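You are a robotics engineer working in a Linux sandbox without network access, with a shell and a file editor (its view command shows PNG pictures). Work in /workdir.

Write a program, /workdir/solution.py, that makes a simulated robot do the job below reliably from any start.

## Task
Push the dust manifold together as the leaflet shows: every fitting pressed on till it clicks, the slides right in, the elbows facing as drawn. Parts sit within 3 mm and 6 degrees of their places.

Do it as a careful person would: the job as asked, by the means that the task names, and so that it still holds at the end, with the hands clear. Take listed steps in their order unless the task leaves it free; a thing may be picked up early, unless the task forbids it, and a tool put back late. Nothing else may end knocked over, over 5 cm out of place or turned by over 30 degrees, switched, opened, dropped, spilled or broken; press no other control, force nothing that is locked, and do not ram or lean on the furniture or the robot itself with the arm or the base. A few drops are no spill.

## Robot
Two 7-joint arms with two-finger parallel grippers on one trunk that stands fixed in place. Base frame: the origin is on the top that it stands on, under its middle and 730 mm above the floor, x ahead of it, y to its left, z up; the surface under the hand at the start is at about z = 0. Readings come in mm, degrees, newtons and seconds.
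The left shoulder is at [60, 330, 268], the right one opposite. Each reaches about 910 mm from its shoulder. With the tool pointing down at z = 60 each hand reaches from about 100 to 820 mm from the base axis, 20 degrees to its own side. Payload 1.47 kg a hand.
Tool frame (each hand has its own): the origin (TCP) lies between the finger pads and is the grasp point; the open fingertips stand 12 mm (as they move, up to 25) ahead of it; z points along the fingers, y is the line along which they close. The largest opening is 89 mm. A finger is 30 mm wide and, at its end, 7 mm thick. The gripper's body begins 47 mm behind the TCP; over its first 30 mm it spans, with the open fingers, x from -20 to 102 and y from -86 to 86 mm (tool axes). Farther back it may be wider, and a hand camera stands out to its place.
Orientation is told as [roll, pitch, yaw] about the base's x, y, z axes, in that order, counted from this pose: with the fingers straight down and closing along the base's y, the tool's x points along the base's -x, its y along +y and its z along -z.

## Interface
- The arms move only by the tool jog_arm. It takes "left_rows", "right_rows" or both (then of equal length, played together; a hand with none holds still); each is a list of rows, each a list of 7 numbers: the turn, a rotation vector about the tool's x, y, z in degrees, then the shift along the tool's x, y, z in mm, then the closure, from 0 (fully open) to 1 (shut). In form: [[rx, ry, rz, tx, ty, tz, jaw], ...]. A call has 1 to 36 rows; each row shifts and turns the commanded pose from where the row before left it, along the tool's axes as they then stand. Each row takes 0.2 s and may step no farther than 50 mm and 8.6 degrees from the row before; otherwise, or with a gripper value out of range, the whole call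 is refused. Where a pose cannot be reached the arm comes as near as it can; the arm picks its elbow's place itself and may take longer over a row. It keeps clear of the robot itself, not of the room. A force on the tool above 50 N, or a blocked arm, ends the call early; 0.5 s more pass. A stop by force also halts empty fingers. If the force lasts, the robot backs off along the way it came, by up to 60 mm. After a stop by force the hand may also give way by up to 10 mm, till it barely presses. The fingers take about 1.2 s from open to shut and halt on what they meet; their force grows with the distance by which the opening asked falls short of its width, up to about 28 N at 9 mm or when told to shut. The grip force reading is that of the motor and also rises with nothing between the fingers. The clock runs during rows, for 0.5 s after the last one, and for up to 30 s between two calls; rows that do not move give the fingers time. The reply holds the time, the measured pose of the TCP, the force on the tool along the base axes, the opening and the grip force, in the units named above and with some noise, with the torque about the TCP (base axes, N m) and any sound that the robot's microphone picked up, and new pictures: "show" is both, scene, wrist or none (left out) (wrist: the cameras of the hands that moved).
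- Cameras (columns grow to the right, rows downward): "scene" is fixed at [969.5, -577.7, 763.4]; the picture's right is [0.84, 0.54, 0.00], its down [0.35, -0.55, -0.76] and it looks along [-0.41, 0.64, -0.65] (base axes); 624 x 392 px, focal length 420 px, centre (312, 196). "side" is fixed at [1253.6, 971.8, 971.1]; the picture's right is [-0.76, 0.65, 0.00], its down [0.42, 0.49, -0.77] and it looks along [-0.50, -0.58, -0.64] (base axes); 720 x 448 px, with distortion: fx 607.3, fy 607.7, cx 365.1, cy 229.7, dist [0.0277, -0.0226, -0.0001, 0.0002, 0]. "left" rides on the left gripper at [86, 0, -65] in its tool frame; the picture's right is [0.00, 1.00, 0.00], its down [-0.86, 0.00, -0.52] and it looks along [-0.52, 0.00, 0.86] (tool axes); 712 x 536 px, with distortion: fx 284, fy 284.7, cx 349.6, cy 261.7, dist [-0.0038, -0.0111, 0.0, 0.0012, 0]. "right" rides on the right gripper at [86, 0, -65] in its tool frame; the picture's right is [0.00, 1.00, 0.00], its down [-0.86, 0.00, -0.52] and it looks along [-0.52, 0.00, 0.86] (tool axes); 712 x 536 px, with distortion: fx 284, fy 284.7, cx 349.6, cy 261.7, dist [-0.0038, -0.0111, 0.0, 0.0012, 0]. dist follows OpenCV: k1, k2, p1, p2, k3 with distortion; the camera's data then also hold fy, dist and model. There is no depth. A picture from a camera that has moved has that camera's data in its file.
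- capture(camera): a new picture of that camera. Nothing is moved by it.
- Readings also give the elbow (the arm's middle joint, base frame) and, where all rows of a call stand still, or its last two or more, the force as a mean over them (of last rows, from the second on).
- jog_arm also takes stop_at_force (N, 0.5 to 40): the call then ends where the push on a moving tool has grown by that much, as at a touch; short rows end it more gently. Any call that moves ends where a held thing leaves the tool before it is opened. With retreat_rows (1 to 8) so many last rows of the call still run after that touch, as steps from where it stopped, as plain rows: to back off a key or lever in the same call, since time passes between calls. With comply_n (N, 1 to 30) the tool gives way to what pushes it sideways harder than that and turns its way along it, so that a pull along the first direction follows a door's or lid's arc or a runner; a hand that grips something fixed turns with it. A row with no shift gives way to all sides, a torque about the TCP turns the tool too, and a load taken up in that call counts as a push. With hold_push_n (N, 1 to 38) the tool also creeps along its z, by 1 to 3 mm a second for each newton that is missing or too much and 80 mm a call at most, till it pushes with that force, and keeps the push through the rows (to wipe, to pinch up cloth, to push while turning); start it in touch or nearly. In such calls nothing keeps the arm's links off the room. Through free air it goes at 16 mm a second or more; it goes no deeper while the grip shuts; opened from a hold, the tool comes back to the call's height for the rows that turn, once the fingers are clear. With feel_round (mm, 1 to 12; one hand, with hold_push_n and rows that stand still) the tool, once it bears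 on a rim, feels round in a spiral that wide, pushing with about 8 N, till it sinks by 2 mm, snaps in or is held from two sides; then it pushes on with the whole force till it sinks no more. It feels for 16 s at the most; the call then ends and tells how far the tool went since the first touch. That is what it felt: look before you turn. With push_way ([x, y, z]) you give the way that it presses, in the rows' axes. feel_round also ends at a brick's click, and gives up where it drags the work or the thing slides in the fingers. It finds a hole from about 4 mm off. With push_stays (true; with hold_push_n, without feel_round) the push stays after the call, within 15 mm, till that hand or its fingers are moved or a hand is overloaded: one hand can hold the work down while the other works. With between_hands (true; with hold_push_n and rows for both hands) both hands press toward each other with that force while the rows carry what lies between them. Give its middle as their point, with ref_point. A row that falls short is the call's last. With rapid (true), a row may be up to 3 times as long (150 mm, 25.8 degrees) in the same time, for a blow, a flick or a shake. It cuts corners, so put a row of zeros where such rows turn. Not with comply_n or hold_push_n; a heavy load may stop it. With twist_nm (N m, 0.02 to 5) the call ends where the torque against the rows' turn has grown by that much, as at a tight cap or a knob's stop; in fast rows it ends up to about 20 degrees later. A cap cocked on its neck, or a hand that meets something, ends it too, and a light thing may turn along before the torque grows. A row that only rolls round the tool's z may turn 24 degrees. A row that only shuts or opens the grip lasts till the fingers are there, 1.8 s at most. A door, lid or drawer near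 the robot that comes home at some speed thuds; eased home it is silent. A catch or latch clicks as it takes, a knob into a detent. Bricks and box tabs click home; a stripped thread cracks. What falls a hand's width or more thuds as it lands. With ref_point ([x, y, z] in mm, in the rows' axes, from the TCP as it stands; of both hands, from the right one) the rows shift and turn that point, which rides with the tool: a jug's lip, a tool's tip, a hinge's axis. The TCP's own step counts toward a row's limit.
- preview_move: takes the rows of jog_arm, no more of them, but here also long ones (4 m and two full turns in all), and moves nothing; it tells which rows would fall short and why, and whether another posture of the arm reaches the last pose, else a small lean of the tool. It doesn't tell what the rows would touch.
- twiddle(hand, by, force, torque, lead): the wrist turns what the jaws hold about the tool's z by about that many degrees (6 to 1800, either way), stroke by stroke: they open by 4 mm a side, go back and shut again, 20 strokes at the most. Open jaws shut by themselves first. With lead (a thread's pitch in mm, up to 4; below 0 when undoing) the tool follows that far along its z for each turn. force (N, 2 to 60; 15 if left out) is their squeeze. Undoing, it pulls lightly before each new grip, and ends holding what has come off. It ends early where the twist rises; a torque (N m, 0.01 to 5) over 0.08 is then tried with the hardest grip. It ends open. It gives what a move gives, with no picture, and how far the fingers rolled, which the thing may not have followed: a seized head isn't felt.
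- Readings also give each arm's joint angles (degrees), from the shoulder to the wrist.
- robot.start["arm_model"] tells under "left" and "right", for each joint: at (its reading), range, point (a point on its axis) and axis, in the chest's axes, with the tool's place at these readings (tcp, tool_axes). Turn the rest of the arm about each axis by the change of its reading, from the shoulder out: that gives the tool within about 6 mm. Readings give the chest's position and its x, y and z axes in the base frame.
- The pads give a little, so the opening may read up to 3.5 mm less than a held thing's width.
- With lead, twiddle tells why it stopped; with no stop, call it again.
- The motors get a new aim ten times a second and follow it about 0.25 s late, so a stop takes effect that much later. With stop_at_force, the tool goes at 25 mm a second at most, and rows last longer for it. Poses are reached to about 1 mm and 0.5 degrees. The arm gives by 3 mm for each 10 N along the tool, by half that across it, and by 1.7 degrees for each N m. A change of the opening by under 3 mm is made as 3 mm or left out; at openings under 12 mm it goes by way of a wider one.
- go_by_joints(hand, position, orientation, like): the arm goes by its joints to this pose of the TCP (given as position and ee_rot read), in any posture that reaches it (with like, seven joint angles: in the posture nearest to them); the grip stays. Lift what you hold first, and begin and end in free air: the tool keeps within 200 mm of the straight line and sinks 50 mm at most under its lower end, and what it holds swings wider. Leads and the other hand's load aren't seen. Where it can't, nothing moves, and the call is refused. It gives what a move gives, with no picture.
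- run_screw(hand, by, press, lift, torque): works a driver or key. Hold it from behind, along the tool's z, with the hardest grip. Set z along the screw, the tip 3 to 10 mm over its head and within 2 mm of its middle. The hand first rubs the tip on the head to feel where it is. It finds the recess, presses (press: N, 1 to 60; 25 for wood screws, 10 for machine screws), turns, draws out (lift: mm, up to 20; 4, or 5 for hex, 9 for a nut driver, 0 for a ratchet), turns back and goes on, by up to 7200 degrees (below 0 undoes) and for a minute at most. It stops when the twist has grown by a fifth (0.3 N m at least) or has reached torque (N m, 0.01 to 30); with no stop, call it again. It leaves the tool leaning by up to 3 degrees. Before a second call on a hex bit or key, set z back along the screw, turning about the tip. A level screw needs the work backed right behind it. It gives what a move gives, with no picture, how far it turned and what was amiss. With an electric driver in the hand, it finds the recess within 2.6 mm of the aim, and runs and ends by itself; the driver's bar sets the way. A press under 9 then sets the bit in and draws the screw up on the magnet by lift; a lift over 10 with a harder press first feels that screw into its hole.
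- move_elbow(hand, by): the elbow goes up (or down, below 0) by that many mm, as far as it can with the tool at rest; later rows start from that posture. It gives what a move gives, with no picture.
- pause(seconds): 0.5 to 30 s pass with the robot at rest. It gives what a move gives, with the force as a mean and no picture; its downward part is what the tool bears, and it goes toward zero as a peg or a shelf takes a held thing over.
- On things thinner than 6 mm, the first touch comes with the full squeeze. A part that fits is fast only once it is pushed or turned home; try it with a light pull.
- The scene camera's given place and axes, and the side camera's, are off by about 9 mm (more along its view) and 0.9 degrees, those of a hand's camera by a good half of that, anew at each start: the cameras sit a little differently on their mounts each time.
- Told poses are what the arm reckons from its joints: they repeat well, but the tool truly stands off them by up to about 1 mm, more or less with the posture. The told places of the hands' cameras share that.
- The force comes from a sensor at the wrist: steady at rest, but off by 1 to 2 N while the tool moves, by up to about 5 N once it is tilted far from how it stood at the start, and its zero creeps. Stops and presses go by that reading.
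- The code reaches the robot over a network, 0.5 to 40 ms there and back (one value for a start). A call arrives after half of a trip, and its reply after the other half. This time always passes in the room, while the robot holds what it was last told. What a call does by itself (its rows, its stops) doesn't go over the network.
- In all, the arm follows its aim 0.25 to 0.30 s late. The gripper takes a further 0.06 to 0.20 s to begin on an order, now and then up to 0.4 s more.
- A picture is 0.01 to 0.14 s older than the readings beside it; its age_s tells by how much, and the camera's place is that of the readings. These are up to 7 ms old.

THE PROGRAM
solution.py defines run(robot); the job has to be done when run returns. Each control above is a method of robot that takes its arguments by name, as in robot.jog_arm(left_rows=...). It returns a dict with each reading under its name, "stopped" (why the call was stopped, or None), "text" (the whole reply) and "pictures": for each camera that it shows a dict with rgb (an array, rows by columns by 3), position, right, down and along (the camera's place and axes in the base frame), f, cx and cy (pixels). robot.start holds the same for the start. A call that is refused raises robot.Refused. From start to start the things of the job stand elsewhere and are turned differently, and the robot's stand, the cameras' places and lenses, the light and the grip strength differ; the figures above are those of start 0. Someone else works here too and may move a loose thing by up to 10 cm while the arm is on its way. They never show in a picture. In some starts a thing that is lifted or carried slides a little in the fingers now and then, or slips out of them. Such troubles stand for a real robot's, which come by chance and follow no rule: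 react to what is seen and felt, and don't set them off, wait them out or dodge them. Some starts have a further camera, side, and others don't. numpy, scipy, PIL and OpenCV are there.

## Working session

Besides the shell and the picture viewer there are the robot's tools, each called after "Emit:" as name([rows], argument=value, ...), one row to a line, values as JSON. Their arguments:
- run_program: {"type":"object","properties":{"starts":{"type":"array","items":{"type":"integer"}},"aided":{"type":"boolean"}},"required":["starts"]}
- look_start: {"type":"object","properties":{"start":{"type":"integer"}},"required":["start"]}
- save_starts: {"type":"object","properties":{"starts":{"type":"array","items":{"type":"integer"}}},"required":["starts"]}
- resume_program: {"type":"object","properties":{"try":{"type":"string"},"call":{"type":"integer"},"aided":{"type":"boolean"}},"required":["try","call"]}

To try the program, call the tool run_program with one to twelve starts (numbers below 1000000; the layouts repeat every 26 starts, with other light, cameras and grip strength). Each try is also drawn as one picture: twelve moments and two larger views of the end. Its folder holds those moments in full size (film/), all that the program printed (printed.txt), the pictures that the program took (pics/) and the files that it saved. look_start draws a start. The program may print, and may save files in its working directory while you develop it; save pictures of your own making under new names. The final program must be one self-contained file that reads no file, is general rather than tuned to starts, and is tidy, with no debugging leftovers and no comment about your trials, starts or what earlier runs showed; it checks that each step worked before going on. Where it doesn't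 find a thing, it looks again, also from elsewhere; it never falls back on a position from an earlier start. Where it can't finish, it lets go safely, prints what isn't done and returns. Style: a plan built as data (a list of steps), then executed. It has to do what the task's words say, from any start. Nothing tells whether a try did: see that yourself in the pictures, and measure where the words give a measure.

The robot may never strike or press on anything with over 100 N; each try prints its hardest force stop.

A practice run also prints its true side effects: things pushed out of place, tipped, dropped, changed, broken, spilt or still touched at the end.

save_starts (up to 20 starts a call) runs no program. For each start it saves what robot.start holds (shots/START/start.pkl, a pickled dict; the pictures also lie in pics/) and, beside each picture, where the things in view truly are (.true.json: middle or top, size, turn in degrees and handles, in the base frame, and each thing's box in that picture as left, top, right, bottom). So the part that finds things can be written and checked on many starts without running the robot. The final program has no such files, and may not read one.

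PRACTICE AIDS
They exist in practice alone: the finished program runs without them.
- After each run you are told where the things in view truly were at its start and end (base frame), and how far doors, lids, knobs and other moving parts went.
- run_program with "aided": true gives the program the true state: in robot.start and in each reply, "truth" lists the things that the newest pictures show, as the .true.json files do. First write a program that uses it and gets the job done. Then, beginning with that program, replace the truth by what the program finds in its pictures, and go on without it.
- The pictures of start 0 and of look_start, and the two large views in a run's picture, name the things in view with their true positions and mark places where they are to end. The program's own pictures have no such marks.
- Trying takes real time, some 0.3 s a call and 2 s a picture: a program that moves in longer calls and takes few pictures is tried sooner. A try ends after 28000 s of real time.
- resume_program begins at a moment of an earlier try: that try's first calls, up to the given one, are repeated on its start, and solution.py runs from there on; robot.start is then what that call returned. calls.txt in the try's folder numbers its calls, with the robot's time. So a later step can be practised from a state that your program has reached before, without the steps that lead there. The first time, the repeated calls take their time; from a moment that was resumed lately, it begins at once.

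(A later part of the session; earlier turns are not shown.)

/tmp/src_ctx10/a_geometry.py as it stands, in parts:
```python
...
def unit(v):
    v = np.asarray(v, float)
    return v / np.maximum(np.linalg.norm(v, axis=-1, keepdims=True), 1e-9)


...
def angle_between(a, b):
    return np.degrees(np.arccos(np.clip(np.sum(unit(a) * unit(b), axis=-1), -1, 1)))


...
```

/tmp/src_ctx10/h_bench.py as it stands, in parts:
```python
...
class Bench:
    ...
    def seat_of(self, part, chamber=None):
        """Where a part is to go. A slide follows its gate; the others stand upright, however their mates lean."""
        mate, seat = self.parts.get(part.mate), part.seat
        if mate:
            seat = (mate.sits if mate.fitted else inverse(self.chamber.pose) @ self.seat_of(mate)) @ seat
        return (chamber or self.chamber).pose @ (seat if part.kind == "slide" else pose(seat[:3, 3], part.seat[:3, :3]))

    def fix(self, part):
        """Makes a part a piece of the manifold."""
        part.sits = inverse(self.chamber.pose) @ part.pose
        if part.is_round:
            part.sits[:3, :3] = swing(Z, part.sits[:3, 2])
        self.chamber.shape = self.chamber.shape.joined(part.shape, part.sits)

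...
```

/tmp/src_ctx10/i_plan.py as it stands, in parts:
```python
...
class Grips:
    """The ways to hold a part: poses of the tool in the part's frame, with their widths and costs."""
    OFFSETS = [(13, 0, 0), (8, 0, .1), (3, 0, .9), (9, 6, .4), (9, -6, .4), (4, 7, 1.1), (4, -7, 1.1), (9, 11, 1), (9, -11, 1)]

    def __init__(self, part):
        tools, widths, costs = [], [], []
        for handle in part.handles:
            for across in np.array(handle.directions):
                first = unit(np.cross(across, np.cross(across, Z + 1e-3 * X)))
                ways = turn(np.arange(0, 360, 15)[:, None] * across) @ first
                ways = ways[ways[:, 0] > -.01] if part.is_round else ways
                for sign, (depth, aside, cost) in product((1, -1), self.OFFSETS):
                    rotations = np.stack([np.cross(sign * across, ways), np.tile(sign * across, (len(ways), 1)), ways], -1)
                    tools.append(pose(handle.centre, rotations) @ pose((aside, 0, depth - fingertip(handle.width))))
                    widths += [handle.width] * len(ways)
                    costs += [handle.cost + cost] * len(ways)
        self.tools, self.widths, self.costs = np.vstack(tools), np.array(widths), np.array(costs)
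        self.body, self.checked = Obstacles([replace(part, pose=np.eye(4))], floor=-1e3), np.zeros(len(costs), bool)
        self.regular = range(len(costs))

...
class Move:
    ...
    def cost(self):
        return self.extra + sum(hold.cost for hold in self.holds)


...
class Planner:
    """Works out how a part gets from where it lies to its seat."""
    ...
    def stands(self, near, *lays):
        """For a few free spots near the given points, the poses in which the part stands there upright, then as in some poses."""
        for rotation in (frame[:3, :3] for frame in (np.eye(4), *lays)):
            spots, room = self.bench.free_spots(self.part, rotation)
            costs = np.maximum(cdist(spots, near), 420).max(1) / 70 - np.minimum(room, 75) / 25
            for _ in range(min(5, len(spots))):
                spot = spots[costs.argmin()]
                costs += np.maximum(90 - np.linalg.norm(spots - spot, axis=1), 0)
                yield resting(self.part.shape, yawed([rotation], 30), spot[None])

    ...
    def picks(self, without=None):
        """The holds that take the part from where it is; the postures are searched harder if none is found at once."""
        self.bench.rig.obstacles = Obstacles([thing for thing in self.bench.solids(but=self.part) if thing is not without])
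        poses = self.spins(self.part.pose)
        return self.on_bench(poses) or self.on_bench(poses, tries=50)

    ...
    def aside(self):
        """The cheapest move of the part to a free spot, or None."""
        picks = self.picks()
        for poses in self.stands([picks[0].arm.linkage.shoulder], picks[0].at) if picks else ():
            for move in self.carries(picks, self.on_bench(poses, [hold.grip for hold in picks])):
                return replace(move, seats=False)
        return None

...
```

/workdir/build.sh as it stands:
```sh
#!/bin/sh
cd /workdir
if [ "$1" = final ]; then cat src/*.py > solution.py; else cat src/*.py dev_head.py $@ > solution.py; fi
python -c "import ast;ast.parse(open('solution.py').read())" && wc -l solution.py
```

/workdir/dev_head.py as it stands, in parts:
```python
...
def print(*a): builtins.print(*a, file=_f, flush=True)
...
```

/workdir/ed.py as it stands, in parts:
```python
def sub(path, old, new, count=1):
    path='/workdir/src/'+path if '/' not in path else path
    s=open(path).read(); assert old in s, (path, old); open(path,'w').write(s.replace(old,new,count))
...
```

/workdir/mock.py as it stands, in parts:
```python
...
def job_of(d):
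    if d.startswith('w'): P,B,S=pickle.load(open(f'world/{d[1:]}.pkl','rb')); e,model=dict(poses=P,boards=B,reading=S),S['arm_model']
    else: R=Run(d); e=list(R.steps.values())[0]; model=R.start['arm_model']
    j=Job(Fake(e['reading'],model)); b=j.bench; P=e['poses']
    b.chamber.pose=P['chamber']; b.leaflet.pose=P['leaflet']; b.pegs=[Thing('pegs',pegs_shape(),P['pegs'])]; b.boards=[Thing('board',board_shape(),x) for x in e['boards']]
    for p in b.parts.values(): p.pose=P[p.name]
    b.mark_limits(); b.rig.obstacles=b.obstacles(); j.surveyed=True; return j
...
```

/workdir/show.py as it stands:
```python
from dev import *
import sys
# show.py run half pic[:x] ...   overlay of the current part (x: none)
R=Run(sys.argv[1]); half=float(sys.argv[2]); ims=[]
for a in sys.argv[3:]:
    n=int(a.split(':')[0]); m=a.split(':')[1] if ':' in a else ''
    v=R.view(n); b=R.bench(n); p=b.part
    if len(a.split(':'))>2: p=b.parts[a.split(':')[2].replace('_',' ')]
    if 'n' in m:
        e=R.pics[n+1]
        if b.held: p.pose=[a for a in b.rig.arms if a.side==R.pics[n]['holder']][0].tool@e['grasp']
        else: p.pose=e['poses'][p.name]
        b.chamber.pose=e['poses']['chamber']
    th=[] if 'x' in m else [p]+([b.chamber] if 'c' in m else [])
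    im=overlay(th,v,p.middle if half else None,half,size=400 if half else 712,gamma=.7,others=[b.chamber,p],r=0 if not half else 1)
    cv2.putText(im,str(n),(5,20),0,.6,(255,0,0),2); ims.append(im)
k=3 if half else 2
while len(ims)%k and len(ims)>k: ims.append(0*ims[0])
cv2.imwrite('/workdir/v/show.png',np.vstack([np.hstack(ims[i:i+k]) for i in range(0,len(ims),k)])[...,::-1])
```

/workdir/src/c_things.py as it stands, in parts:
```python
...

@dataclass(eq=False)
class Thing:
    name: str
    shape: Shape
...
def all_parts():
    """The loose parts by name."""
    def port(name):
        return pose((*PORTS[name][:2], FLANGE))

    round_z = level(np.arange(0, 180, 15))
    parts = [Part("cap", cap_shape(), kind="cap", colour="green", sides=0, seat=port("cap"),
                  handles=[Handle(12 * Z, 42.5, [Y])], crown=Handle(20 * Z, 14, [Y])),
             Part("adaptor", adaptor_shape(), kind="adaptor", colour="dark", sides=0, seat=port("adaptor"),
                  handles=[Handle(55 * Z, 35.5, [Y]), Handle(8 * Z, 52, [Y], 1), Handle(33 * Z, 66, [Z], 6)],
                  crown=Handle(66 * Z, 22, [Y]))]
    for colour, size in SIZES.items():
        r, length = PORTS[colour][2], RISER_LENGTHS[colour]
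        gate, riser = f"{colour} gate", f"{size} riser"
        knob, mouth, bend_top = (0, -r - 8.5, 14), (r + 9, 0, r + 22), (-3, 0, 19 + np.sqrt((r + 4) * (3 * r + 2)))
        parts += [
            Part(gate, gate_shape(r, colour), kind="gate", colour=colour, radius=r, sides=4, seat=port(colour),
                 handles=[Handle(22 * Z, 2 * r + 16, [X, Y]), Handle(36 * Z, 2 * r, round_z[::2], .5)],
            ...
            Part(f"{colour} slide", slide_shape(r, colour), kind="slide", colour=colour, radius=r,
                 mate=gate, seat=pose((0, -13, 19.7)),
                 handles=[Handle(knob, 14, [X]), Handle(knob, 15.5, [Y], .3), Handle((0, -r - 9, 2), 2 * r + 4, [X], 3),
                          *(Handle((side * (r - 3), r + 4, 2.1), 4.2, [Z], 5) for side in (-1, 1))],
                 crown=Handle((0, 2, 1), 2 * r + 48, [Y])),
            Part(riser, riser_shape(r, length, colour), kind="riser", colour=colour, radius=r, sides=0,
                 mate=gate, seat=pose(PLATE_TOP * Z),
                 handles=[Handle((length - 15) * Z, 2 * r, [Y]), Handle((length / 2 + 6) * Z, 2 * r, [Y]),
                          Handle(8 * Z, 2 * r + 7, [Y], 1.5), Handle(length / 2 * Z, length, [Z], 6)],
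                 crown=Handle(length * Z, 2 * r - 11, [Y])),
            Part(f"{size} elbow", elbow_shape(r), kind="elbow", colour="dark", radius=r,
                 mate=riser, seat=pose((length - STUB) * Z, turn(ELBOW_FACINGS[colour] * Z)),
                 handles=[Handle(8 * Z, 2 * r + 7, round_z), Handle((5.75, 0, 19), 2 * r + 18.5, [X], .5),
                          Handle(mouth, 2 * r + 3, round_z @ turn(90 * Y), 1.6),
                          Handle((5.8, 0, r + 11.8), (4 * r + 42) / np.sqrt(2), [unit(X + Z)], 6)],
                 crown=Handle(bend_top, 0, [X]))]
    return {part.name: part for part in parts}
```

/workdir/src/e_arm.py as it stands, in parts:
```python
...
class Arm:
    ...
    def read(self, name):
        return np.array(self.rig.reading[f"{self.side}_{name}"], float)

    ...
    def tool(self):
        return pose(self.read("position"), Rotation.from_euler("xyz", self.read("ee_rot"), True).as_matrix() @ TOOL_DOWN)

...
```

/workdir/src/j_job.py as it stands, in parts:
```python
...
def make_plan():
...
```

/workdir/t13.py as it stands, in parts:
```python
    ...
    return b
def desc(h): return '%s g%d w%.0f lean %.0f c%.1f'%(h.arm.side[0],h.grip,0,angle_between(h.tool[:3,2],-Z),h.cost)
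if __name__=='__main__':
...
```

Emit:
run_program(starts=[196,174,175,192])

```text
start 196: the program ran to its end; ended at 2269 s after 1282 calls; force stops 0; side effects: dust elbow yellow on the floor; picture: runs/037_start196/film.png
truly, at the start (base frame, mm): dust manifold chamber middle [410.0, -20.0, 39.0], turned 90.0 degrees; red gate slide middle [592.0, -208.0, 20.0], turned 58.0 degrees; yellow gate slide middle [553.0, -406.0, 20.0], turned -105.0 degrees; blue gate slide middle [531.0, -319.0, 20.0], turned -89.0 degrees; red blast gate middle [458.0, -328.0, 31.0], turned 91.0 degrees; large riser pipe middle [557.0, 317.0, 30.0], turned 87.0 degrees; large pipe elbow middle [399.0, 286.0, 29.0], turned -110.0 degrees; yellow blast gate middle [369.0, -215.0, 31.0], turned 90.0 degrees; medium riser pipe middle [339.0, 274.0, 27.0], turned 73.0 degrees; medium pipe elbow middle [460.0, 150.0, 18.0], turned -94.0 degrees; blue blast gate middle [448.0, -482.0, 26.0], turned 37.0 degrees; small riser pipe middle [456.0, 423.0, 20.0], turned 41.0 degrees; small pipe elbow middle [558.0, 380.0, 23.0], turned 45.0 degrees; green blanking cap middle [310.0, -287.0, 19.0], turned -102.0 degrees; vacuum hose adaptor middle [303.0, -355.0, 27.0], turned 118.0 degrees; pipe fitting board middle [456.0, 290.0, 11.0], turned 86.0 degrees
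truly, at the end (base frame, mm): dust manifold chamber middle [410.0, -20.0, 39.0], turned 90.0 degrees; red gate slide middle [465.0, -120.0, 93.0], turned 90.0 degrees; yellow gate slide middle [465.0, -15.0, 93.0], turned 90.0 degrees; blue gate slide middle [465.0, 85.0, 93.0], turned 89.0 degrees; red blast gate middle [452.0, -120.0, 85.0], turned 90.0 degrees; large riser pipe middle [452.0, -120.0, 134.0], turned -105.0 degrees; large pipe elbow middle [452.0, -126.0, 195.0], turned 90.0 degrees; yellow blast gate middle [452.0, -15.0, 85.0], turned 90.0 degrees; medium riser pipe middle [452.0, -15.0, 127.0], turned -153.0 degrees; medium pipe elbow middle [719.0, 557.0, -713.0], turned -70.0 degrees; blue blast gate middle [452.0, 85.0, 85.0], turned 90.0 degrees; small riser pipe middle [452.0, 85.0, 119.0], turned 89.0 degrees; small pipe elbow middle [452.0, 91.0, 157.0], turned 90.0 degrees; green blanking cap middle [358.0, -70.0, 73.0], turned -92.0 degrees; vacuum hose adaptor middle [358.0, 40.0, 96.0], turned 53.0 degrees

start 174: the program ran to its end; ended at 1277 s after 864 calls; force stops 0; side effects: none; picture: runs/037_start174/film.png
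truly, at the start (base frame, mm): dust manifold chamber middle [486.0, 277.0, 39.0], turned -94.0 degrees; red gate slide middle [672.0, 72.0, 20.0], turned -101.0 degrees; yellow gate slide middle [676.0, -112.0, 20.0], turned -15.0 degrees; blue gate slide middle [641.0, -11.0, 20.0], turned -3.0 degrees; red blast gate middle [524.0, -79.0, 31.0], turned -10.0 degrees; large riser pipe middle [686.0, 703.0, 28.0], turned 125.0 degrees; large pipe elbow middle [552.0, 649.0, 41.0], turned 86.0 degrees; yellow blast gate middle [514.0, 28.0, 31.0], turned -173.0 degrees; medium riser pipe middle [458.0, 695.0, 27.0], turned -155.0 degrees; medium pipe elbow middle [590.0, 532.0, 37.0], turned 86.0 degrees; blue blast gate middle [524.0, -156.0, 31.0], turned 68.0 degrees; small riser pipe middle [449.0, 604.0, 24.0], turned 122.0 degrees; small pipe elbow middle [613.0, 663.0, 23.0], turned -124.0 degrees; green blanking cap middle [404.0, -6.0, 19.0], turned -110.0 degrees; vacuum hose adaptor middle [390.0, -81.0, 28.0], turned 117.0 degrees; blast gate board middle [541.0, -36.0, 5.0], turned 94.0 degrees
truly, at the end (base frame, mm): dust manifold chamber middle [486.0, 277.0, 39.0], turned -94.0 degrees; red gate slide middle [438.0, 380.0, 93.0], turned -93.0 degrees; yellow gate slide middle [431.0, 276.0, 93.0], turned -94.0 degrees; blue gate slide middle [423.0, 176.0, 93.0], turned -94.0 degrees; red blast gate middle [452.0, 380.0, 85.0], turned -94.0 degrees; large riser pipe middle [452.0, 380.0, 134.0], turned 101.0 degrees; large pipe elbow middle [452.0, 385.0, 195.0], turned -94.0 degrees; yellow blast gate middle [444.0, 275.0, 85.0], turned -94.0 degrees; medium riser pipe middle [444.0, 275.0, 127.0], turned 84.0 degrees; medium pipe elbow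 middle [438.0, 275.0, 176.0], turned -94.0 degrees; blue blast gate middle [437.0, 175.0, 85.0], turned -94.0 degrees; small riser pipe middle [437.0, 175.0, 119.0], turned -91.0 degrees; small pipe elbow middle [436.0, 169.0, 157.0], turned -95.0 degrees; green blanking cap middle [542.0, 323.0, 73.0], turned -53.0 degrees; vacuum hose adaptor middle [534.0, 213.0, 96.0], turned -64.0 degrees

start 175: the program ran to its end; ended at 1323 s after 901 calls; force stops 0; side effects: none; picture: runs/037_start175/film.png
truly, at the start (base frame, mm): dust manifold chamber middle [495.0, 269.0, 39.0], turned 92.0 degrees; red gate slide middle [649.0, 60.0, 20.0], turned 90.0 degrees; yellow gate slide middle [669.0, -106.0, 20.0], turned -113.0 degrees; blue gate slide middle [667.0, -42.0, 20.0], turned 97.0 degrees; red blast gate middle [553.0, -50.0, 31.0], turned 60.0 degrees; large riser pipe middle [374.0, 504.0, 28.0], turned -161.0 degrees; large pipe elbow middle [536.0, 707.0, 29.0], turned -111.0 degrees; yellow blast gate middle [545.0, 60.0, 31.0], turned 90.0 degrees; medium riser pipe middle [504.0, 502.0, 27.0], turned 144.0 degrees; medium pipe elbow middle [592.0, 573.0, 26.0], turned -166.0 degrees; blue blast gate middle [573.0, -131.0, 31.0], turned 39.0 degrees; small riser pipe middle [517.0, 560.0, 23.0], turned 130.0 degrees; small pipe elbow middle [709.0, 713.0, 14.0], turned -46.0 degrees; green blanking cap middle [451.0, 4.0, 19.0], turned 119.0 degrees; vacuum hose adaptor middle [348.0, -207.0, 23.0], turned 65.0 degrees; manifold leaflet middle [254.0, 316.0, 133.0], turned 90.0 degrees
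truly, at the end (base frame, mm): dust manifold chamber middle [496.0, 269.0, 39.0], turned 92.0 degrees; red gate slide middle [554.0, 172.0, 93.0], turned 92.0 degrees; yellow gate slide middle [551.0, 276.0, 93.0], turned 91.0 degrees; blue gate slide middle [547.0, 376.0, 93.0], turned 92.0 degrees; red blast gate middle [541.0, 171.0, 85.0], turned 92.0 degrees; large riser pipe middle [541.0, 171.0, 134.0], turned 165.0 degrees; large pipe elbow middle [541.0, 165.0, 195.0], turned 92.0 degrees; yellow blast gate middle [537.0, 276.0, 85.0], turned 92.0 degrees; medium riser pipe middle [537.0, 276.0, 127.0], turned -148.0 degrees; medium pipe elbow middle [543.0, 276.0, 176.0], turned 92.0 degrees; blue blast gate middle [534.0, 376.0, 85.0], turned 92.0 degrees; small riser pipe middle [534.0, 376.0, 119.0], turned 77.0 degrees; small pipe elbow middle [534.0, 382.0, 157.0], turned 91.0 degrees; green blanking cap middle [445.0, 218.0, 73.0], turned 104.0 degrees; vacuum hose adaptor middle [441.0, 328.0, 96.0], turned 98.0 degrees

start 192: the program ran to its end; ended at 1418 s after 955 calls; force stops 0; side effects: none; picture: runs/037_start192/film.png
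truly, at the start (base frame, mm): dust manifold chamber middle [460.0, 130.0, 39.0], turned 90.0 degrees; red gate slide middle [642.0, -101.0, 20.0], turned -173.0 degrees; yellow gate slide middle [640.0, -301.0, 20.0], turned -43.0 degrees; blue gate slide middle [664.0, -195.0, 17.0], turned -146.0 degrees; red blast gate middle [535.0, -102.0, 31.0], turned 81.0 degrees; large riser pipe middle [374.0, 410.0, 31.0], turned -171.0 degrees; large pipe elbow middle [468.0, 512.0, 29.0], turned 24.0 degrees; yellow blast gate middle [397.0, -306.0, 31.0], turned 163.0 degrees; medium riser pipe middle [458.0, 342.0, 27.0], turned -96.0 degrees; medium pipe elbow middle [562.0, 367.0, 26.0], turned 110.0 degrees; blue blast gate middle [546.0, -266.0, 31.0], turned 5.0 degrees; small riser pipe middle [657.0, 387.0, 19.0], turned -96.0 degrees; small pipe elbow middle [642.0, 470.0, 23.0], turned 94.0 degrees; green blanking cap middle [406.0, -79.0, 19.0], turned 116.0 degrees; vacuum hose adaptor middle [378.0, -159.0, 31.0], turned 91.0 degrees; manifold leaflet middle [214.0, 60.0, 133.0], turned 90.0 degrees
truly, at the end (base frame, mm): dust manifold chamber middle [460.0, 130.0, 39.0], turned 90.0 degrees; red gate slide middle [515.0, 30.0, 93.0], turned 91.0 degrees; yellow gate slide middle [515.0, 135.0, 93.0], turned 90.0 degrees; blue gate slide middle [515.0, 235.0, 93.0], turned 89.0 degrees; red blast gate middle [502.0, 30.0, 85.0], turned 91.0 degrees; large riser pipe middle [502.0, 30.0, 134.0], turned -135.0 degrees; large pipe elbow middle [502.0, 24.0, 195.0], turned 90.0 degrees; yellow blast gate middle [502.0, 135.0, 85.0], turned 90.0 degrees; medium riser pipe middle [502.0, 135.0, 127.0], turned -45.0 degrees; medium pipe elbow middle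 [508.0, 135.0, 176.0], turned 89.0 degrees; blue blast gate middle [502.0, 235.0, 85.0], turned 90.0 degrees; small riser pipe middle [502.0, 235.0, 119.0], turned 81.0 degrees; small pipe elbow middle [502.0, 241.0, 157.0], turned 90.0 degrees; green blanking cap middle [408.0, 80.0, 73.0], turned 107.0 degrees; vacuum hose adaptor middle [408.0, 190.0, 96.0], turned -45.0 degrees
```

```bash
cd /workdir && ./ov.sh 037 500; n=$(grep -n '> fit medium elbow' runs/037_start196/log.txt | head -1 | cut -d: -f1); sed -n "$n,$((n+90))p" runs/037_start196/log.txt | cut -c1-170
```

```text
== 037_start174
  920 small elbow | 4.2 l32/3 l32/40 r28/65 r28/0 ; 1022 insp 1.9/0.3 ; press_home
  1055 medium elbow | 2.9 l35/15 l35/15 ; press_home
  1157 large elbow | 2.4 l43/1 l43/0 ; press_home
  1252 The manifold is complete. | 
  1253 real 1654 cpu 188 calls 863 pics 151 | 
== 037_start175
  281 yellow gate | 0.6 l48/15 l48/15 ; 306 HALT sighting the yellow gate is not where it was ; 1.9 l48/15 l48/15
  738 small riser | 3.5 l25/20 l25/75 ; press_home
  983 small elbow | 10.6 l32/30 l32/60 r28/38 r28/60
  1089 medium elbow | 4.7 l39/6 l39/47 r35/66 r35/45 ; press_home
  1301 The manifold is complete. | 
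  1302 real 1702 cpu 193 calls 901 pics 162 | 
== 037_start192
  206 blue gate | 1.0 r41/15 r41/15 ; 225 HALT sighting the blue gate is not where it was ; 1.8 r41/14 r41/15
  450 blue slide | 4.2 REST r14/13 r14/0 ; 1.9 l14/0 l14/0
  756 small riser | 3.6 l25/7 l25/75 ; press_home
  1002 small elbow | 4.7 l32/17 l32/66 r28/24 r28/21 ; press_home
  1141 medium elbow | 4.0 l39/6 l39/61 r35/66 r35/15 ; 1240 insp 2.1/0.6 ; press_home
  1272 large elbow | 3.5 l47/6 l47/76 r47/35 r47/15
  1381 The manifold is complete. | 
  1382 real 1785 cpu 191 calls 955 pics 171 | 
== 037_start196
  63 adaptor | 3.6 l52/21 l52/46 r36/37 r36/15
  535 blue slide | 1.9 r14/1 r14/0 ; 565 HALT seat the right arm fell short: stopped (right hand): the held thing left th ; 8.5 REST r16/0 r16/0 ; 3.9 r14/0 r14/0 ; 666 HALT slide_in the blue slide or its seat has moved ; 6.6 REST r14/31 r14/30 ; 718 HALT check_grasp the blue slide slipped out of the fingers ; 2.6 l14/1 l14/0
  1224 small elbow | 3.7 l32/1 l32/52 r28/38 r28/15 ; 1317 insp 2.3/0.9 ; press_home
  1348 medium elbow | 10.3 l75/21 l75/74 r39/65 r39/0 ; 1384 HALT hand_over the left arm fell short: stopped (left hand): the held thing left ; 1393 unconfirmed ; tour ; 1435 unconfirmed ; 1445 unconfirmed ; tour ; 1491 unconfirmed ; 1503 unconfirmed ; 1513 unconfirmed ; 1523 unconfirmed ; 1524 HALT fit the medium elbow is nowhere to be seen
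  1525 large elbow | 4.6 r47/17 r47/81 l43/69 l43/0 ; 1546 HALT sighting the large elbow is not where it was ; 4.5 l47/23 l47/67 r43/68 r43/0 ; press_home
  1676 medium elbow | tour ; 1718 unconfirmed ; tour ; 1759 unconfirmed ; 1769 unconfirmed ; 1779 unconfirmed ; 1780 HALT fit the medium elbow is nowhere to be seen
  1783 Not done: fit medium elbow: the medium elbow is nowhere to be seen | 
  1784 real 2737 cpu 526 calls 1280 pics 283 | 
 > fit medium elbow
   > confirm medium elbow
     . #938 1385s go_ l [470.8, 105.0, 294.5] F [-0.4, -1.1, 0.1] w 42.8  dq 3 
     . #939 1386s go_ l [505.8, 190.8, 169.7] F [-1.1, -0.8, -0.5] w 42.8  dq 3 
     . #940 1387s go_ l [506.3, 190.3, 131.6] F [-0.7, -0.9, -0.3] w 42.8  dq 1 
     . #941 PIC 172 left
     . #942 1388s go_ l [505.3, 190.6, 169.1] F [-0.5, -1.1, -0.1] w 42.8  dq 0 
     . #943 1394s go_ l [489.3, 179.6, 141.0] F [-0.2, -0.8, 0.3] w 42.8  dq 11 
     . #944 PIC 173 left
     < confirm 0.57 True  
   > next_move
     < next_move  10.3 l75/21 l75/74 r39/65 r39/0 cpu 5
   > pick_up 
     . #945 1400s jog l [489.3, 179.7, 141.0] F [-0.1, -0.7, 0.1] w 85.7   
     . #946 1401s go_ l [492.3, 179.4, 259.1] F [0.1, -0.4, 0.3] w 85.7  dq 0 
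     . #947 1406s go_ l [473.4, 175.6, 177.2] F [-0.5, -1.3, 0.2] w 85.7  dq 4 
     . #948 1406s go_ l [462.0, 178.6, 92.1] F [-0.3, -1.2, 0.0] w 85.7  dq 4 
     > sighting 
       . #949 PIC 174 left
       < sighting 0.57 [-0.5 -0.  -0.5] [ 0.  -0.  -0.1] 
     . #950 1409s jog l [461.0, 170.3, 73.3] F [-0.5, -0.7, -0.2] w 85.7 stop=6  
     . #951 1410s jog l [460.1, 164.4, 55.4] F [-0.6, -1.2, 0.0] w 85.7 stop=6  
     . #952 1412s jog l [460.7, 159.2, 40.2] F [-0.3, -1.2, 0.0] w 85.7 stop=6  
     . #953 1414s jog l [460.3, 154.9, 31.4] F [-0.5, -1.4, 0.2] w 85.7 stop=6  
     . #954 1415s jog l [461.0, 154.7, 33.8] F [-0.1, -0.5, 3.1] w 73.1   
     . #955 1416s jog l [459.9, 154.4, 35.6] F [-0.5, -1.3, -0.2] w 72.8   
     . #956 1419s jog l [459.5, 154.7, 102.2] F [-0.2, -1.3, 0.1] w 72.8   
     > check_grasp
       . #957 PIC 175 left
       < check_grasp 0.43 0.43 [0.8 0.9 0.7] [ 1.2 -0.   1.3]  
   > hand_over 
     . #958 1420s go_ l [473.6, 176.4, 177.1] F [-0.4, -1.1, -0.2] w 72.8  dq 4 
     . #959 1421s go_ l [536.8, 157.5, 115.2] F [-0.7, -0.6, 0.1] w 72.8  dq 0 
     . #960 1422s go_ l [571.1, 116.0, 160.4] F [0.2, -1.0, 0.5] w 72.8  dq 1 
     . #961 1425s go_ l [584.5, 61.2, 214.2] F [0.8, -1.0, 1.1] w 43.1  dq 3 STOP stopped (left hand): the held thing left the tool; the commanded pose is now the measure
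     . #962 1425s go_ l [584.4, 60.8, 213.9] F [0.4, -1.6, 0.8] w 0.0  dq 19 STOP stopped (left hand): the held thing left the tool; the commanded pose is now the measure
     !! HALT hand_over the left arm fell short: stopped (left hand): the held thing left the tool; the commanded pose is now the measured one 
   > let_go
   > confirm medium elbow
     . #963 1427s go_ l [617.3, 70.7, 151.4] F [-0.3, -1.1, -0.1] w 0.0  dq 1 
     . #964 PIC 176 left
     . #965 1432s go_ l [580.9, 55.2, 154.2] F [0.2, -0.7, 1.3] w 0.0  dq 1 
     . #966 PIC 177 left
     . #967 1435s go_ l [582.2, 70.5, 153.3] F [-0.4, -0.7, 1.0] w 0.0  dq 0 
     . #968 PIC 178 left
     < confirm 0.11 0.26 0.29 0.10 0.16 0.24 0.11 0.12 False  cpu 11
   > tour
     . #969 1448s go_ l [541.3, 264.3, 242.8] F [-0.2, -0.7, 0.6] w 0.0  dq 2 
     . #970 PIC 179 left
     . #971 1452s go_ l [540.9, 301.6, 244.0] F [-0.5, -0.9, 0.4] w 0.0  dq 3 
     . #972 PIC 180 left
     . #973 1454s go_ l [490.9, 404.4, 228.9] F [-0.4, -0.9, -0.3] w 0.0  dq 3 
     . #974 PIC 181 left
     . #975 1460s go_ l [454.2, 222.6, 249.9] F [-0.2, -0.3, 1.4] w 0.0  dq 4 
     . #976 PIC 182 left
     . #977 1463s go_ l [383.2, 21.6, 263.6] F [-0.1, -0.8, 0.4] w 0.0  dq 0 
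     . #978 1464s go_ l [382.6, 21.5, 222.8] F [-0.7, -1.1, 0.1] w 0.0  dq 1 
     . #979 PIC 183 left
     . #980 1468s go_ l [418.7, 30.2, 223.3] F [-0.1, -0.9, 0.6] w 0.0  dq 1 
     . #981 PIC 184 left
     . #982 1470s go_ l [412.6, -12.1, 232.0] F [0.0, -0.4, 1.1] w 0.0  dq 1 
     . #983 PIC 185 left
     . #984 1472s go_ r [389.5, -209.5, 788.5] F [-0.7, -0.6, 1.1] w 0.0  dq 1 
     . #985 1475s go_ l [331.5, 104.9, 788.2] F [0.3, -1.5, 0.6] w 0.0  dq 8 
     . #986 1477s go_ r [545.9, -345.7, 243.1] F [-0.6, -1.2, 1.5] w 0.0  dq 1 
     . #987 PIC 186 right
     . #988 1481s go_ r [514.9, -299.0, 252.1] F [-0.9, -1.0, 1.2] w 0.0  dq 6 
     . #989 PIC 187 right
     . #990 1484s go_ r [441.3, -241.7, 243.0] F [-0.9, -0.8, 1.1] w 0.0  dq 2 
     . #991 PIC 188 right
     . #992 1490s go_ r [462.6, -391.7, 250.8] F [-0.9, -0.6, 1.2] w 0.0  dq 2 
     . #993 PIC 189 right
     . #994 1494s go_ r [436.2, 8.4, 228.0] F [-1.0, -0.8, 1.0] w 0.0  dq 0 
     . #995 PIC 190 right
     . #996 1500s go_ r [400.0, -7.5, 231.8] F [-0.7, -0.9, 1.1] w 0.0  dq 3 
     . #997 PIC 191 right
     . #998 1502s go_ r [415.8, 15.2, 229.0] F [-1.2, -1.0, 1.1] w 0.0  dq 1 
     . #999 PIC 192 right
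   > confirm medium elbow
     . #1000 1535s go_ r [301.5, -72.9, 787.3] F [-1.2, -1.0, 1.3] w 0.0  dq 1 
     . #1001 1538s go_ l [563.9, 172.6, 400.6] F [-0.1, -1.1, 0.3] w 0.0  dq 7 
     . #1002 1541s go_ l [459.8, 339.5, 131.9] F [-0.5, -1.6, -0.2] w 0.0  dq 1 
     . #1003 PIC 193 left
     . #1004 1546s go_ l [423.7, 259.3, 157.0] F [-0.2, -0.5, 1.5] w 0.0  dq 3 
     . #1005 PIC 194 left
     . #1006 1548s go_ l [442.7, 339.2, 140.9] F [-0.5, -1.0, 0.1] w 0.0  dq 2 
     . #1007 PIC 195 left
     < confirm 0.34 0.35 0.19 0.35 0.29 0.32 0.32 0.40 False  cpu 18
   > confirm medium elbow
     . #1008 1566s go_ l [442.1, 338.6, 181.4] F [-0.8, -1.1, -0.3] w 0.0  dq 0 
     . #1009 1571s go_ l [401.7, 63.5, 259.5] F [-0.4, -1.3, 0.2] w 0.0  dq 4 
```

```bash
cd /workdir && export OMP_NUM_THREADS=1 OPENBLAS_NUM_THREADS=1 && python show.py 037_start196 0 174:x 175:x 2>&1 | tail -3; sed -n 535,570p runs/037_start196/log.txt | cut -c1-150;  sed -n 640,668p runs/037_start196/log.txt | cut -c1-150; sed -n 700,720p runs/037_start196/log.txt | cut -c1-150
```

```text
 > fit blue slide
   > confirm blue slide
     . #372 587s go_ l [324.6, 23.9, 355.5] F [0.8, -0.9, 1.5] w 59.1  dq 4 
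     . #373 590s go_ l [163.0, -4.8, 789.1] F [-0.3, -1.4, -0.2] w 59.1  dq 2 
     . #374 591s go_ r [471.6, -119.9, 196.6] F [-0.7, -0.3, 0.6] w 67.2  dq 0 
     . #375 594s go_ r [540.2, -296.8, 147.5] F [-0.5, -0.8, 0.3] w 67.2  dq 1 
     . #376 PIC 81 right
     . #377 599s go_ r [539.8, -339.0, 148.3] F [-0.5, -0.5, 0.5] w 67.2  dq 2 
     . #378 PIC 82 right
     < confirm 0.66 0.59 0.67 True  
   > next_move
     < next_move  1.9 r14/1 r14/0 
   > pick_up 
     . #379 601s jog r [539.9, -339.3, 148.3] F [-0.4, -0.4, 0.5] w 25.2   
     . #380 604s go_ r [502.8, -319.6, 109.6] F [-0.4, -0.5, 0.5] w 25.2  dq 4 
     > sighting 
       . #381 PIC 83 right
       < sighting 0.58 [ 0.6  0.2 -0.1] [ 0.1 -0.1  0. ] 
     . #382 606s jog r [502.7, -319.2, 89.4] F [-0.8, -0.3, 0.5] w 25.2 stop=6  
     . #383 608s jog r [502.9, -319.8, 69.5] F [-0.5, -0.1, 0.5] w 25.2 stop=6  
     . #384 610s jog r [501.3, -320.1, 53.7] F [-0.7, -0.3, 0.8] w 25.2 stop=6  
     . #385 611s jog r [502.3, -319.6, 44.9] F [-0.6, -0.2, 0.4] w 25.2 stop=6  
     . #386 612s jog r [502.3, -319.7, 45.0] F [-0.4, -0.3, 0.6] w 14.0   
     . #387 613s jog r [502.0, -319.5, 48.6] F [-0.6, -0.3, 0.2] w 14.0   
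     . #388 616s jog r [501.6, -319.7, 115.1] F [-0.6, -0.4, 0.3] w 14.0   
     > check_grasp
       . #389 PIC 84 right
       < check_grasp 0.55 [ 0.2 -0.3 -0.9] [ 0.3 -0.1 -0. ]  
   > seat 
     . #390 618s go_ r [570.4, -56.4, 152.8] F [-3.3, 3.3, -0.5] w 0.0  dq 47 like [  37.   35.    5.   78.   -3.   66. -137.] got [ 24.  25.   4.  96
     !! HALT seat the right arm fell short: stopped (right hand): the held thing left the tool; the commanded pose is now the measured one 
   > let_go
   > confirm blue slide
     . #391 620s go_ r [552.1, -20.8, 139.8] F [-0.8, -0.2, 0.4] w 0.0  dq 1 
     . #392 PIC 85 right
     . #393 625s go_ r [578.1, -45.1, 138.1] F [-0.5, -0.6, 0.6] w 0.0  dq 3 
       < check_grasp 0.48 0.48 [-0.   1.   1.5] [ 1.5  0.  -0. ]  
   > seat 
     . #444 708s go_ r [540.0, 84.2, 202.3] F [-0.8, -0.3, 0.2] w 14.0  dq 2 
     . #445 709s go_ r [539.9, 84.2, 161.9] F [0.1, 0.6, 0.0] w 14.0  dq 2 
     . #446 712s jog r [539.9, 84.2, 117.4] F [-0.5, -0.2, 0.4] w 14.0 stop=5  
     > call_helper 
       . #447 714s go_ l [448.8, 86.3, 703.5] F [-0.4, -1.2, -0.3] w 59.1  dq 1 
       . #448 715s go_ l [596.8, 135.1, 574.4] F [-0.6, -1.3, -1.0] w 59.1  dq 7 
       . #449 716s go_ l [625.1, 183.8, 572.0] F [-0.7, -2.5, -0.3] w 59.1  dq 0 
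       . #450 717s go_ l [650.0, 245.0, 567.1] F [-0.2, -2.0, -0.3] w 59.1  dq 2 
       . #451 718s go_ l [524.9, 220.9, 130.9] F [-0.5, -1.8, -0.4] w 59.1  dq 2 
       < call_helper  angle 95 
     > slide_in 
       > check_grasp 
         . #452 PIC 95 right
         . #453 PIC 96 left
         > manifold_in 
           < manifold_in 0.50 0.33 0.32 seat [-0.  -0.   1.2] tilt 0.0 
         < check_grasp 0.33 0.32 0.25 0.45 0.28 0.28 0.42 0.42 [-0.  -1.6 -0.8] [-6.3  0.  -0.6]  
       . #454 720s jog r [541.0, 84.1, 115.8] F [-0.6, -0.4, 0.0] w 14.0 stop=5  
       > check_grasp 
         . #455 PIC 97 right
         . #456 PIC 98 left
         > manifold_in 
           < manifold_in 0.51 0.38 0.34 seat [-0.  0.  1.] tilt 0.0 
         < check_grasp 0.38 0.34 0.30 0.50 0.11 0.14 0.25 0.26 [-0.1 11.5 13. ] [-27.5  -0.3   0.2]  
       !! HALT slide_in the blue slide or its seat has moved 0.38 0.34 0.30 0.50 0.11 0.14 0.25 0.26
     . #457 724s jog r [540.8, 84.1, 162.9] F [-0.7, -0.4, 0.2] w 14.0 stop=8  
   > let_go
   > pick_up 
     . #481 770s go_ r [409.2, -417.1, 101.3] F [-0.5, -0.7, 0.3] w 24.9  dq 4 
     > sighting 
       . #482 PIC 103 right
       < sighting 0.67 [-0.  -0.3 -0.6] [0.1 0.  0.1] 
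     . #483 772s jog r [400.6, -412.6, 83.3] F [-0.5, -0.6, 0.5] w 24.9 stop=6  
     . #484 774s jog r [392.6, -407.5, 67.2] F [-0.4, -0.9, 0.8] w 24.9 stop=6  
     . #485 775s jog r [385.2, -402.6, 53.0] F [-0.5, -0.6, 0.6] w 24.9 stop=6  
     . #486 777s jog r [381.3, -402.5, 44.5] F [-0.5, -0.5, 0.7] w 24.9 stop=6  
     . #487 778s jog r [381.2, -402.6, 44.4] F [-0.9, -0.6, 0.7] w 14.0   
     . #488 779s jog r [381.0, -402.3, 48.3] F [-0.6, -0.6, 0.4] w 14.0   
     . #489 781s jog r [380.7, -402.2, 115.2] F [-0.5, -0.7, 0.4] w 14.0   
     > check_grasp
       . #490 PIC 104 right
       < check_grasp 0.36 0.43 [-0.1 -0.2  0.3] [-0.  -0.  -0.1]  
   > set_down 
     . #491 783s go_ r [370.7, -276.3, 113.6] F [-0.8, -0.7, 0.7] w 0.0  dq 2 STOP stopped (right hand): the held thing left the tool; the commanded p
     > check_grasp
       !! HALT check_grasp the blue slide slipped out of the fingers 
   > let_go
   > confirm blue slide
```

View /workdir/v/show.png

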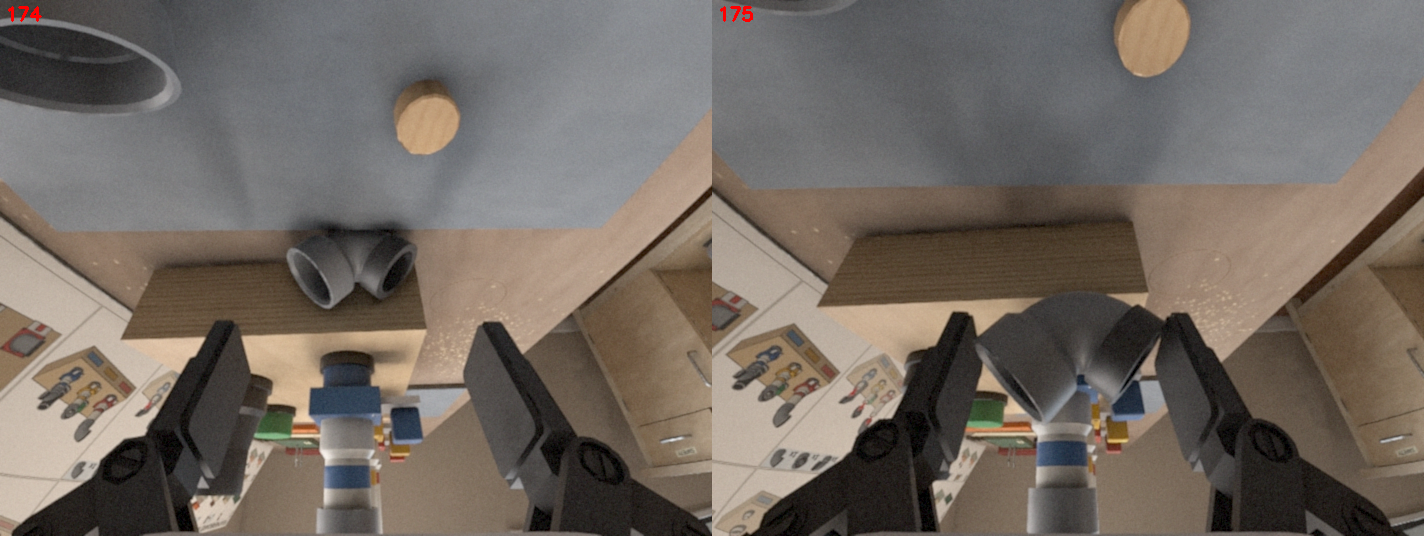

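```bash
cd /workdir && python - <<'E'
import glob,re
for f in sorted(glob.glob('runs/0[123]*/log.txt')):
    L=open(f).read().split('\n'); cur=''; prev=None; last=-9
    for i,l in enumerate(L):
        s=l.strip()
        if s.startswith('> fit '): cur=s[6:]
        m=re.match(r'\. #\d+ \d+s (\S+) (\w) (\[.*?\]) F .*? w (\S+)',s)
        if m:
            if 'held thing left' in s and i-last>3: print(f[5:17],cur,'|',prev,'->',m.group(1,3,4)); last=i
            prev=m.group(3,4)
E
```

```text
014_start104 adaptor | ('[396.8, 198.6, 154.7]', '23.7') -> ('jog', '[397.0, 196.5, 164.8]', '22.1')
014_start104 adaptor | ('[395.6, 201.3, 155.0]', '23.2') -> ('jog', '[396.3, 197.6, 162.7]', '22.1')
014_start119 blue gate | ('[501.9, 235.4, 131.1]', '17.2') -> ('jog', '[501.1, 235.3, 140.9]', '9.7')
014_start119 blue slide | ('[528.8, -381.4, 338.8]', '14.1') -> ('go_', '[340.4, -572.5, 386.6]', '0.0')
016_start119 red slide | ('[652.6, -69.7, 44.7]', '14.1') -> ('jog', '[652.4, -69.7, 98.8]', '0.0')
019_start107 adaptor | ('[366.3, -359.2, 39.3]', '36.0') -> ('jog', '[367.1, -358.0, 109.8]', '8.4')
019_start112 red slide | ('[361.5, -320.8, 45.1]', '14.0') -> ('jog', '[361.6, -320.4, 97.4]', '0.0')
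019_start112 yellow slide | ('[540.1, -248.7, 204.8]', '14.0') -> ('go_', '[580.6, -140.1, 195.7]', '0.0')
019_start113 blue slide | ('[313.4, -277.4, 114.8]', '14.1') -> ('jog', '[313.3, -277.5, 82.0]', '0.0')
019_start113 yellow slide | ('[245.8, -345.5, 44.0]', '14.1') -> ('jog', '[246.1, -345.8, 101.9]', '0.0')
019_start113 yellow slide | ('[250.2, -344.1, 44.2]', '14.1') -> ('jog', '[251.2, -344.5, 99.0]', '0.0')
022_start146 adaptor | ('[406.6, -241.2, 117.8]', '33.6') -> ('go_', '[458.8, -152.4, 144.8]', '0.0')
022_start146 large riser | ('[662.6, 411.0, 45.9]', '39.2') -> ('jog', '[662.1, 411.7, 109.1]', '4.8')
022_start149 red slide | ('[683.7, 60.1, 114.1]', '14.0') -> ('go_', '[666.0, 141.8, 150.4]', '0.0')
023_start150 blue gate | ('[588.8, -149.5, 48.3]', '40.7') -> ('jog', '[589.8, -149.4, 83.8]', '0.0')
026_start139 medium elbow | ('[745.8, 147.6, 49.4]', '38.4') -> ('jog', '[746.6, 147.7, 91.3]', '1.6')
026_start153 medium elbow | ('[591.9, 84.2, 49.9]', '37.1') -> ('jog', '[591.9, 84.8, 116.6]', '4.3')
028_start157 blue slide | ('[617.6, -23.0, 114.0]', '14.1') -> ('go_', '[640.9, 45.0, 125.1]', '0.0')
028_start157 yellow slide | ('[599.5, -93.0, 48.3]', '14.1') -> ('jog', '[600.0, -92.8, 114.1]', '0.0')
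032_start166 blue slide | ('[485.6, -109.7, 50.3]', '14.1') -> ('jog', '[485.3, -108.9, 108.6]', '0.0')
032_start166 yellow slide | ('[623.9, -318.6, 50.4]', '14.1') -> ('jog', '[623.6, -317.6, 106.5]', '0.0')
032_start168 yellow slide | ('[530.8, -568.4, 126.1]', '13.9') -> ('go_', '[546.6, -471.6, 122.9]', '0.0')
033_start166 blue slide | ('[494.3, -136.0, 49.6]', '4.1') -> ('jog', '[494.8, -136.0, 109.2]', '0.0')
033_start166 yellow slide | ('[623.2, -318.6, 116.6]', '14.1') -> ('go_', '[610.2, 95.5, 157.5]', '0.0')
035_start167 blue slide | ('[272.8, -70.4, 129.1]', '17.2') -> ('go_', '[236.8, -48.3, 111.3]', '0.0')
037_start196 blue slide | ('[501.6, -319.7, 115.1]', '14.0') -> ('go_', '[570.4, -56.4, 152.8]', '0.0')
037_start196 blue slide | ('[380.7, -402.2, 115.2]', '14.0') -> ('go_', '[370.7, -276.3, 113.6]', '0.0')
037_start196 medium elbow | ('[571.1, 116.0, 160.4]', '72.8') -> ('go_', '[584.5, 61.2, 214.2]', '43.1')
```

```bash
cd /workdir && export OMP_NUM_THREADS=1 OPENBLAS_NUM_THREADS=1 && python - <<'E'
from ed import sub
sub('src/c_things.py','''@dataclass
class Handle:
    """A place where a part can be pinched, along any of some directions."""''','''MAKESHIFT = 6.5


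@dataclass
class Handle:
    """A place where a part can be pinched, along any of some directions. A makeshift one serves only to put it aside."""''')
sub('src/c_things.py','[unit(X + Z)], 6)],','[unit(X + Z)], MAKESHIFT)],')
sub('src/c_things.py','Handle(33 * Z, 66, [Z], 6)]','Handle(33 * Z, 66, [Z], MAKESHIFT)]')
sub('src/c_things.py','length, [Z], 6)]','length, [Z], MAKESHIFT)]')
sub('src/i_plan.py','''    OFFSETS = [(13, 0, 0), (8, 0, .1), (3, 0, .9), (9, 6, .4), (9, -6, .4), (4, 7, 1.1), (4, -7, 1.1), (9, 11, 1), (9, -11, 1)]
''','''    # How far from the fingertips and from the middle of the pads a handle may lie, and at what cost.
    FIRM = (13, 0, 0), (8, 0, .1), (9, 6, .4), (9, -6, .4)
    SCANT = (3, 0, .9), (4, 7, 1.1), (4, -7, 1.1), (9, 11, 1), (9, -11, 1)
''')
sub('src/i_plan.py','product((1, -1), self.OFFSETS):','product((1, -1), self.FIRM + self.SCANT * (handle.cost < MAKESHIFT)):')
sub('src/i_plan.py','''        picks = self.picks()
        if not picks:
            return None
        moves =''','''        picks = [hold for hold in self.picks() if self.grips.costs[hold.grip] < MAKESHIFT]
        if not picks:
            return None
        moves =''')
sub('src/i_plan.py','''.max(1) / 70 - np.minimum(room, 75) / 25
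''','''.max(1) / 70 - np.minimum(room, 75) / 25
            costs += np.linalg.norm(spots - self.part.middle, axis=1) / 300 if self.part.pose is not None else 0
''')
E
cat > t71.py <<'E'
from mock import *
j=job_of(sys.argv[1]); b=j.bench
for step in make_plan()[1:]:
    p=b.parts[step.part]
    if p.name==sys.argv[2].replace('_',' '): break
    p.pose=b.seat_of(p); b.fix(p)
P=Planner(b,p)
for h in P.picks()[:8]:
    g=P.grips.tools[h.grip]; print(h.arm.side,'%.1f'%h.cost,P.grips.widths[h.grip].round(),P.grips.costs[h.grip],'lean %.0f'%angle_between(h.tool[:3,2],-Z),h.tool[:3,3])
m=P.aside(); print([(h.at[:3,3],round(h.cost,1),P.grips.costs[h.grip]) for h in m.holds])
E
python t71.py 037_start196 medium_elbow; python mock.py -v 037_start196:medium_elbow
```

```text
left 7.9 75.0 6.6 lean 24 [459.55 152.92  27.16]
left 8.3 75.0 6.6 lean 54 [459.79 156.58  24.24]
[(array([435.85, 153.39,  34.54]), np.float64(7.9), np.float64(6.6)), (array([270.21, 313.18,  35.02]), np.float64(7.2), np.float64(6.6))]
== 037_start196 [-13. 167.] [ -3. 167.]
  medium elbow | NONE ; 4.4 r39/9 r39/68 l50/69 l50/0 
  calls 76 cpu 13
```

```bash
cd /workdir && ./build.sh
```

```text
2584 solution.py
```

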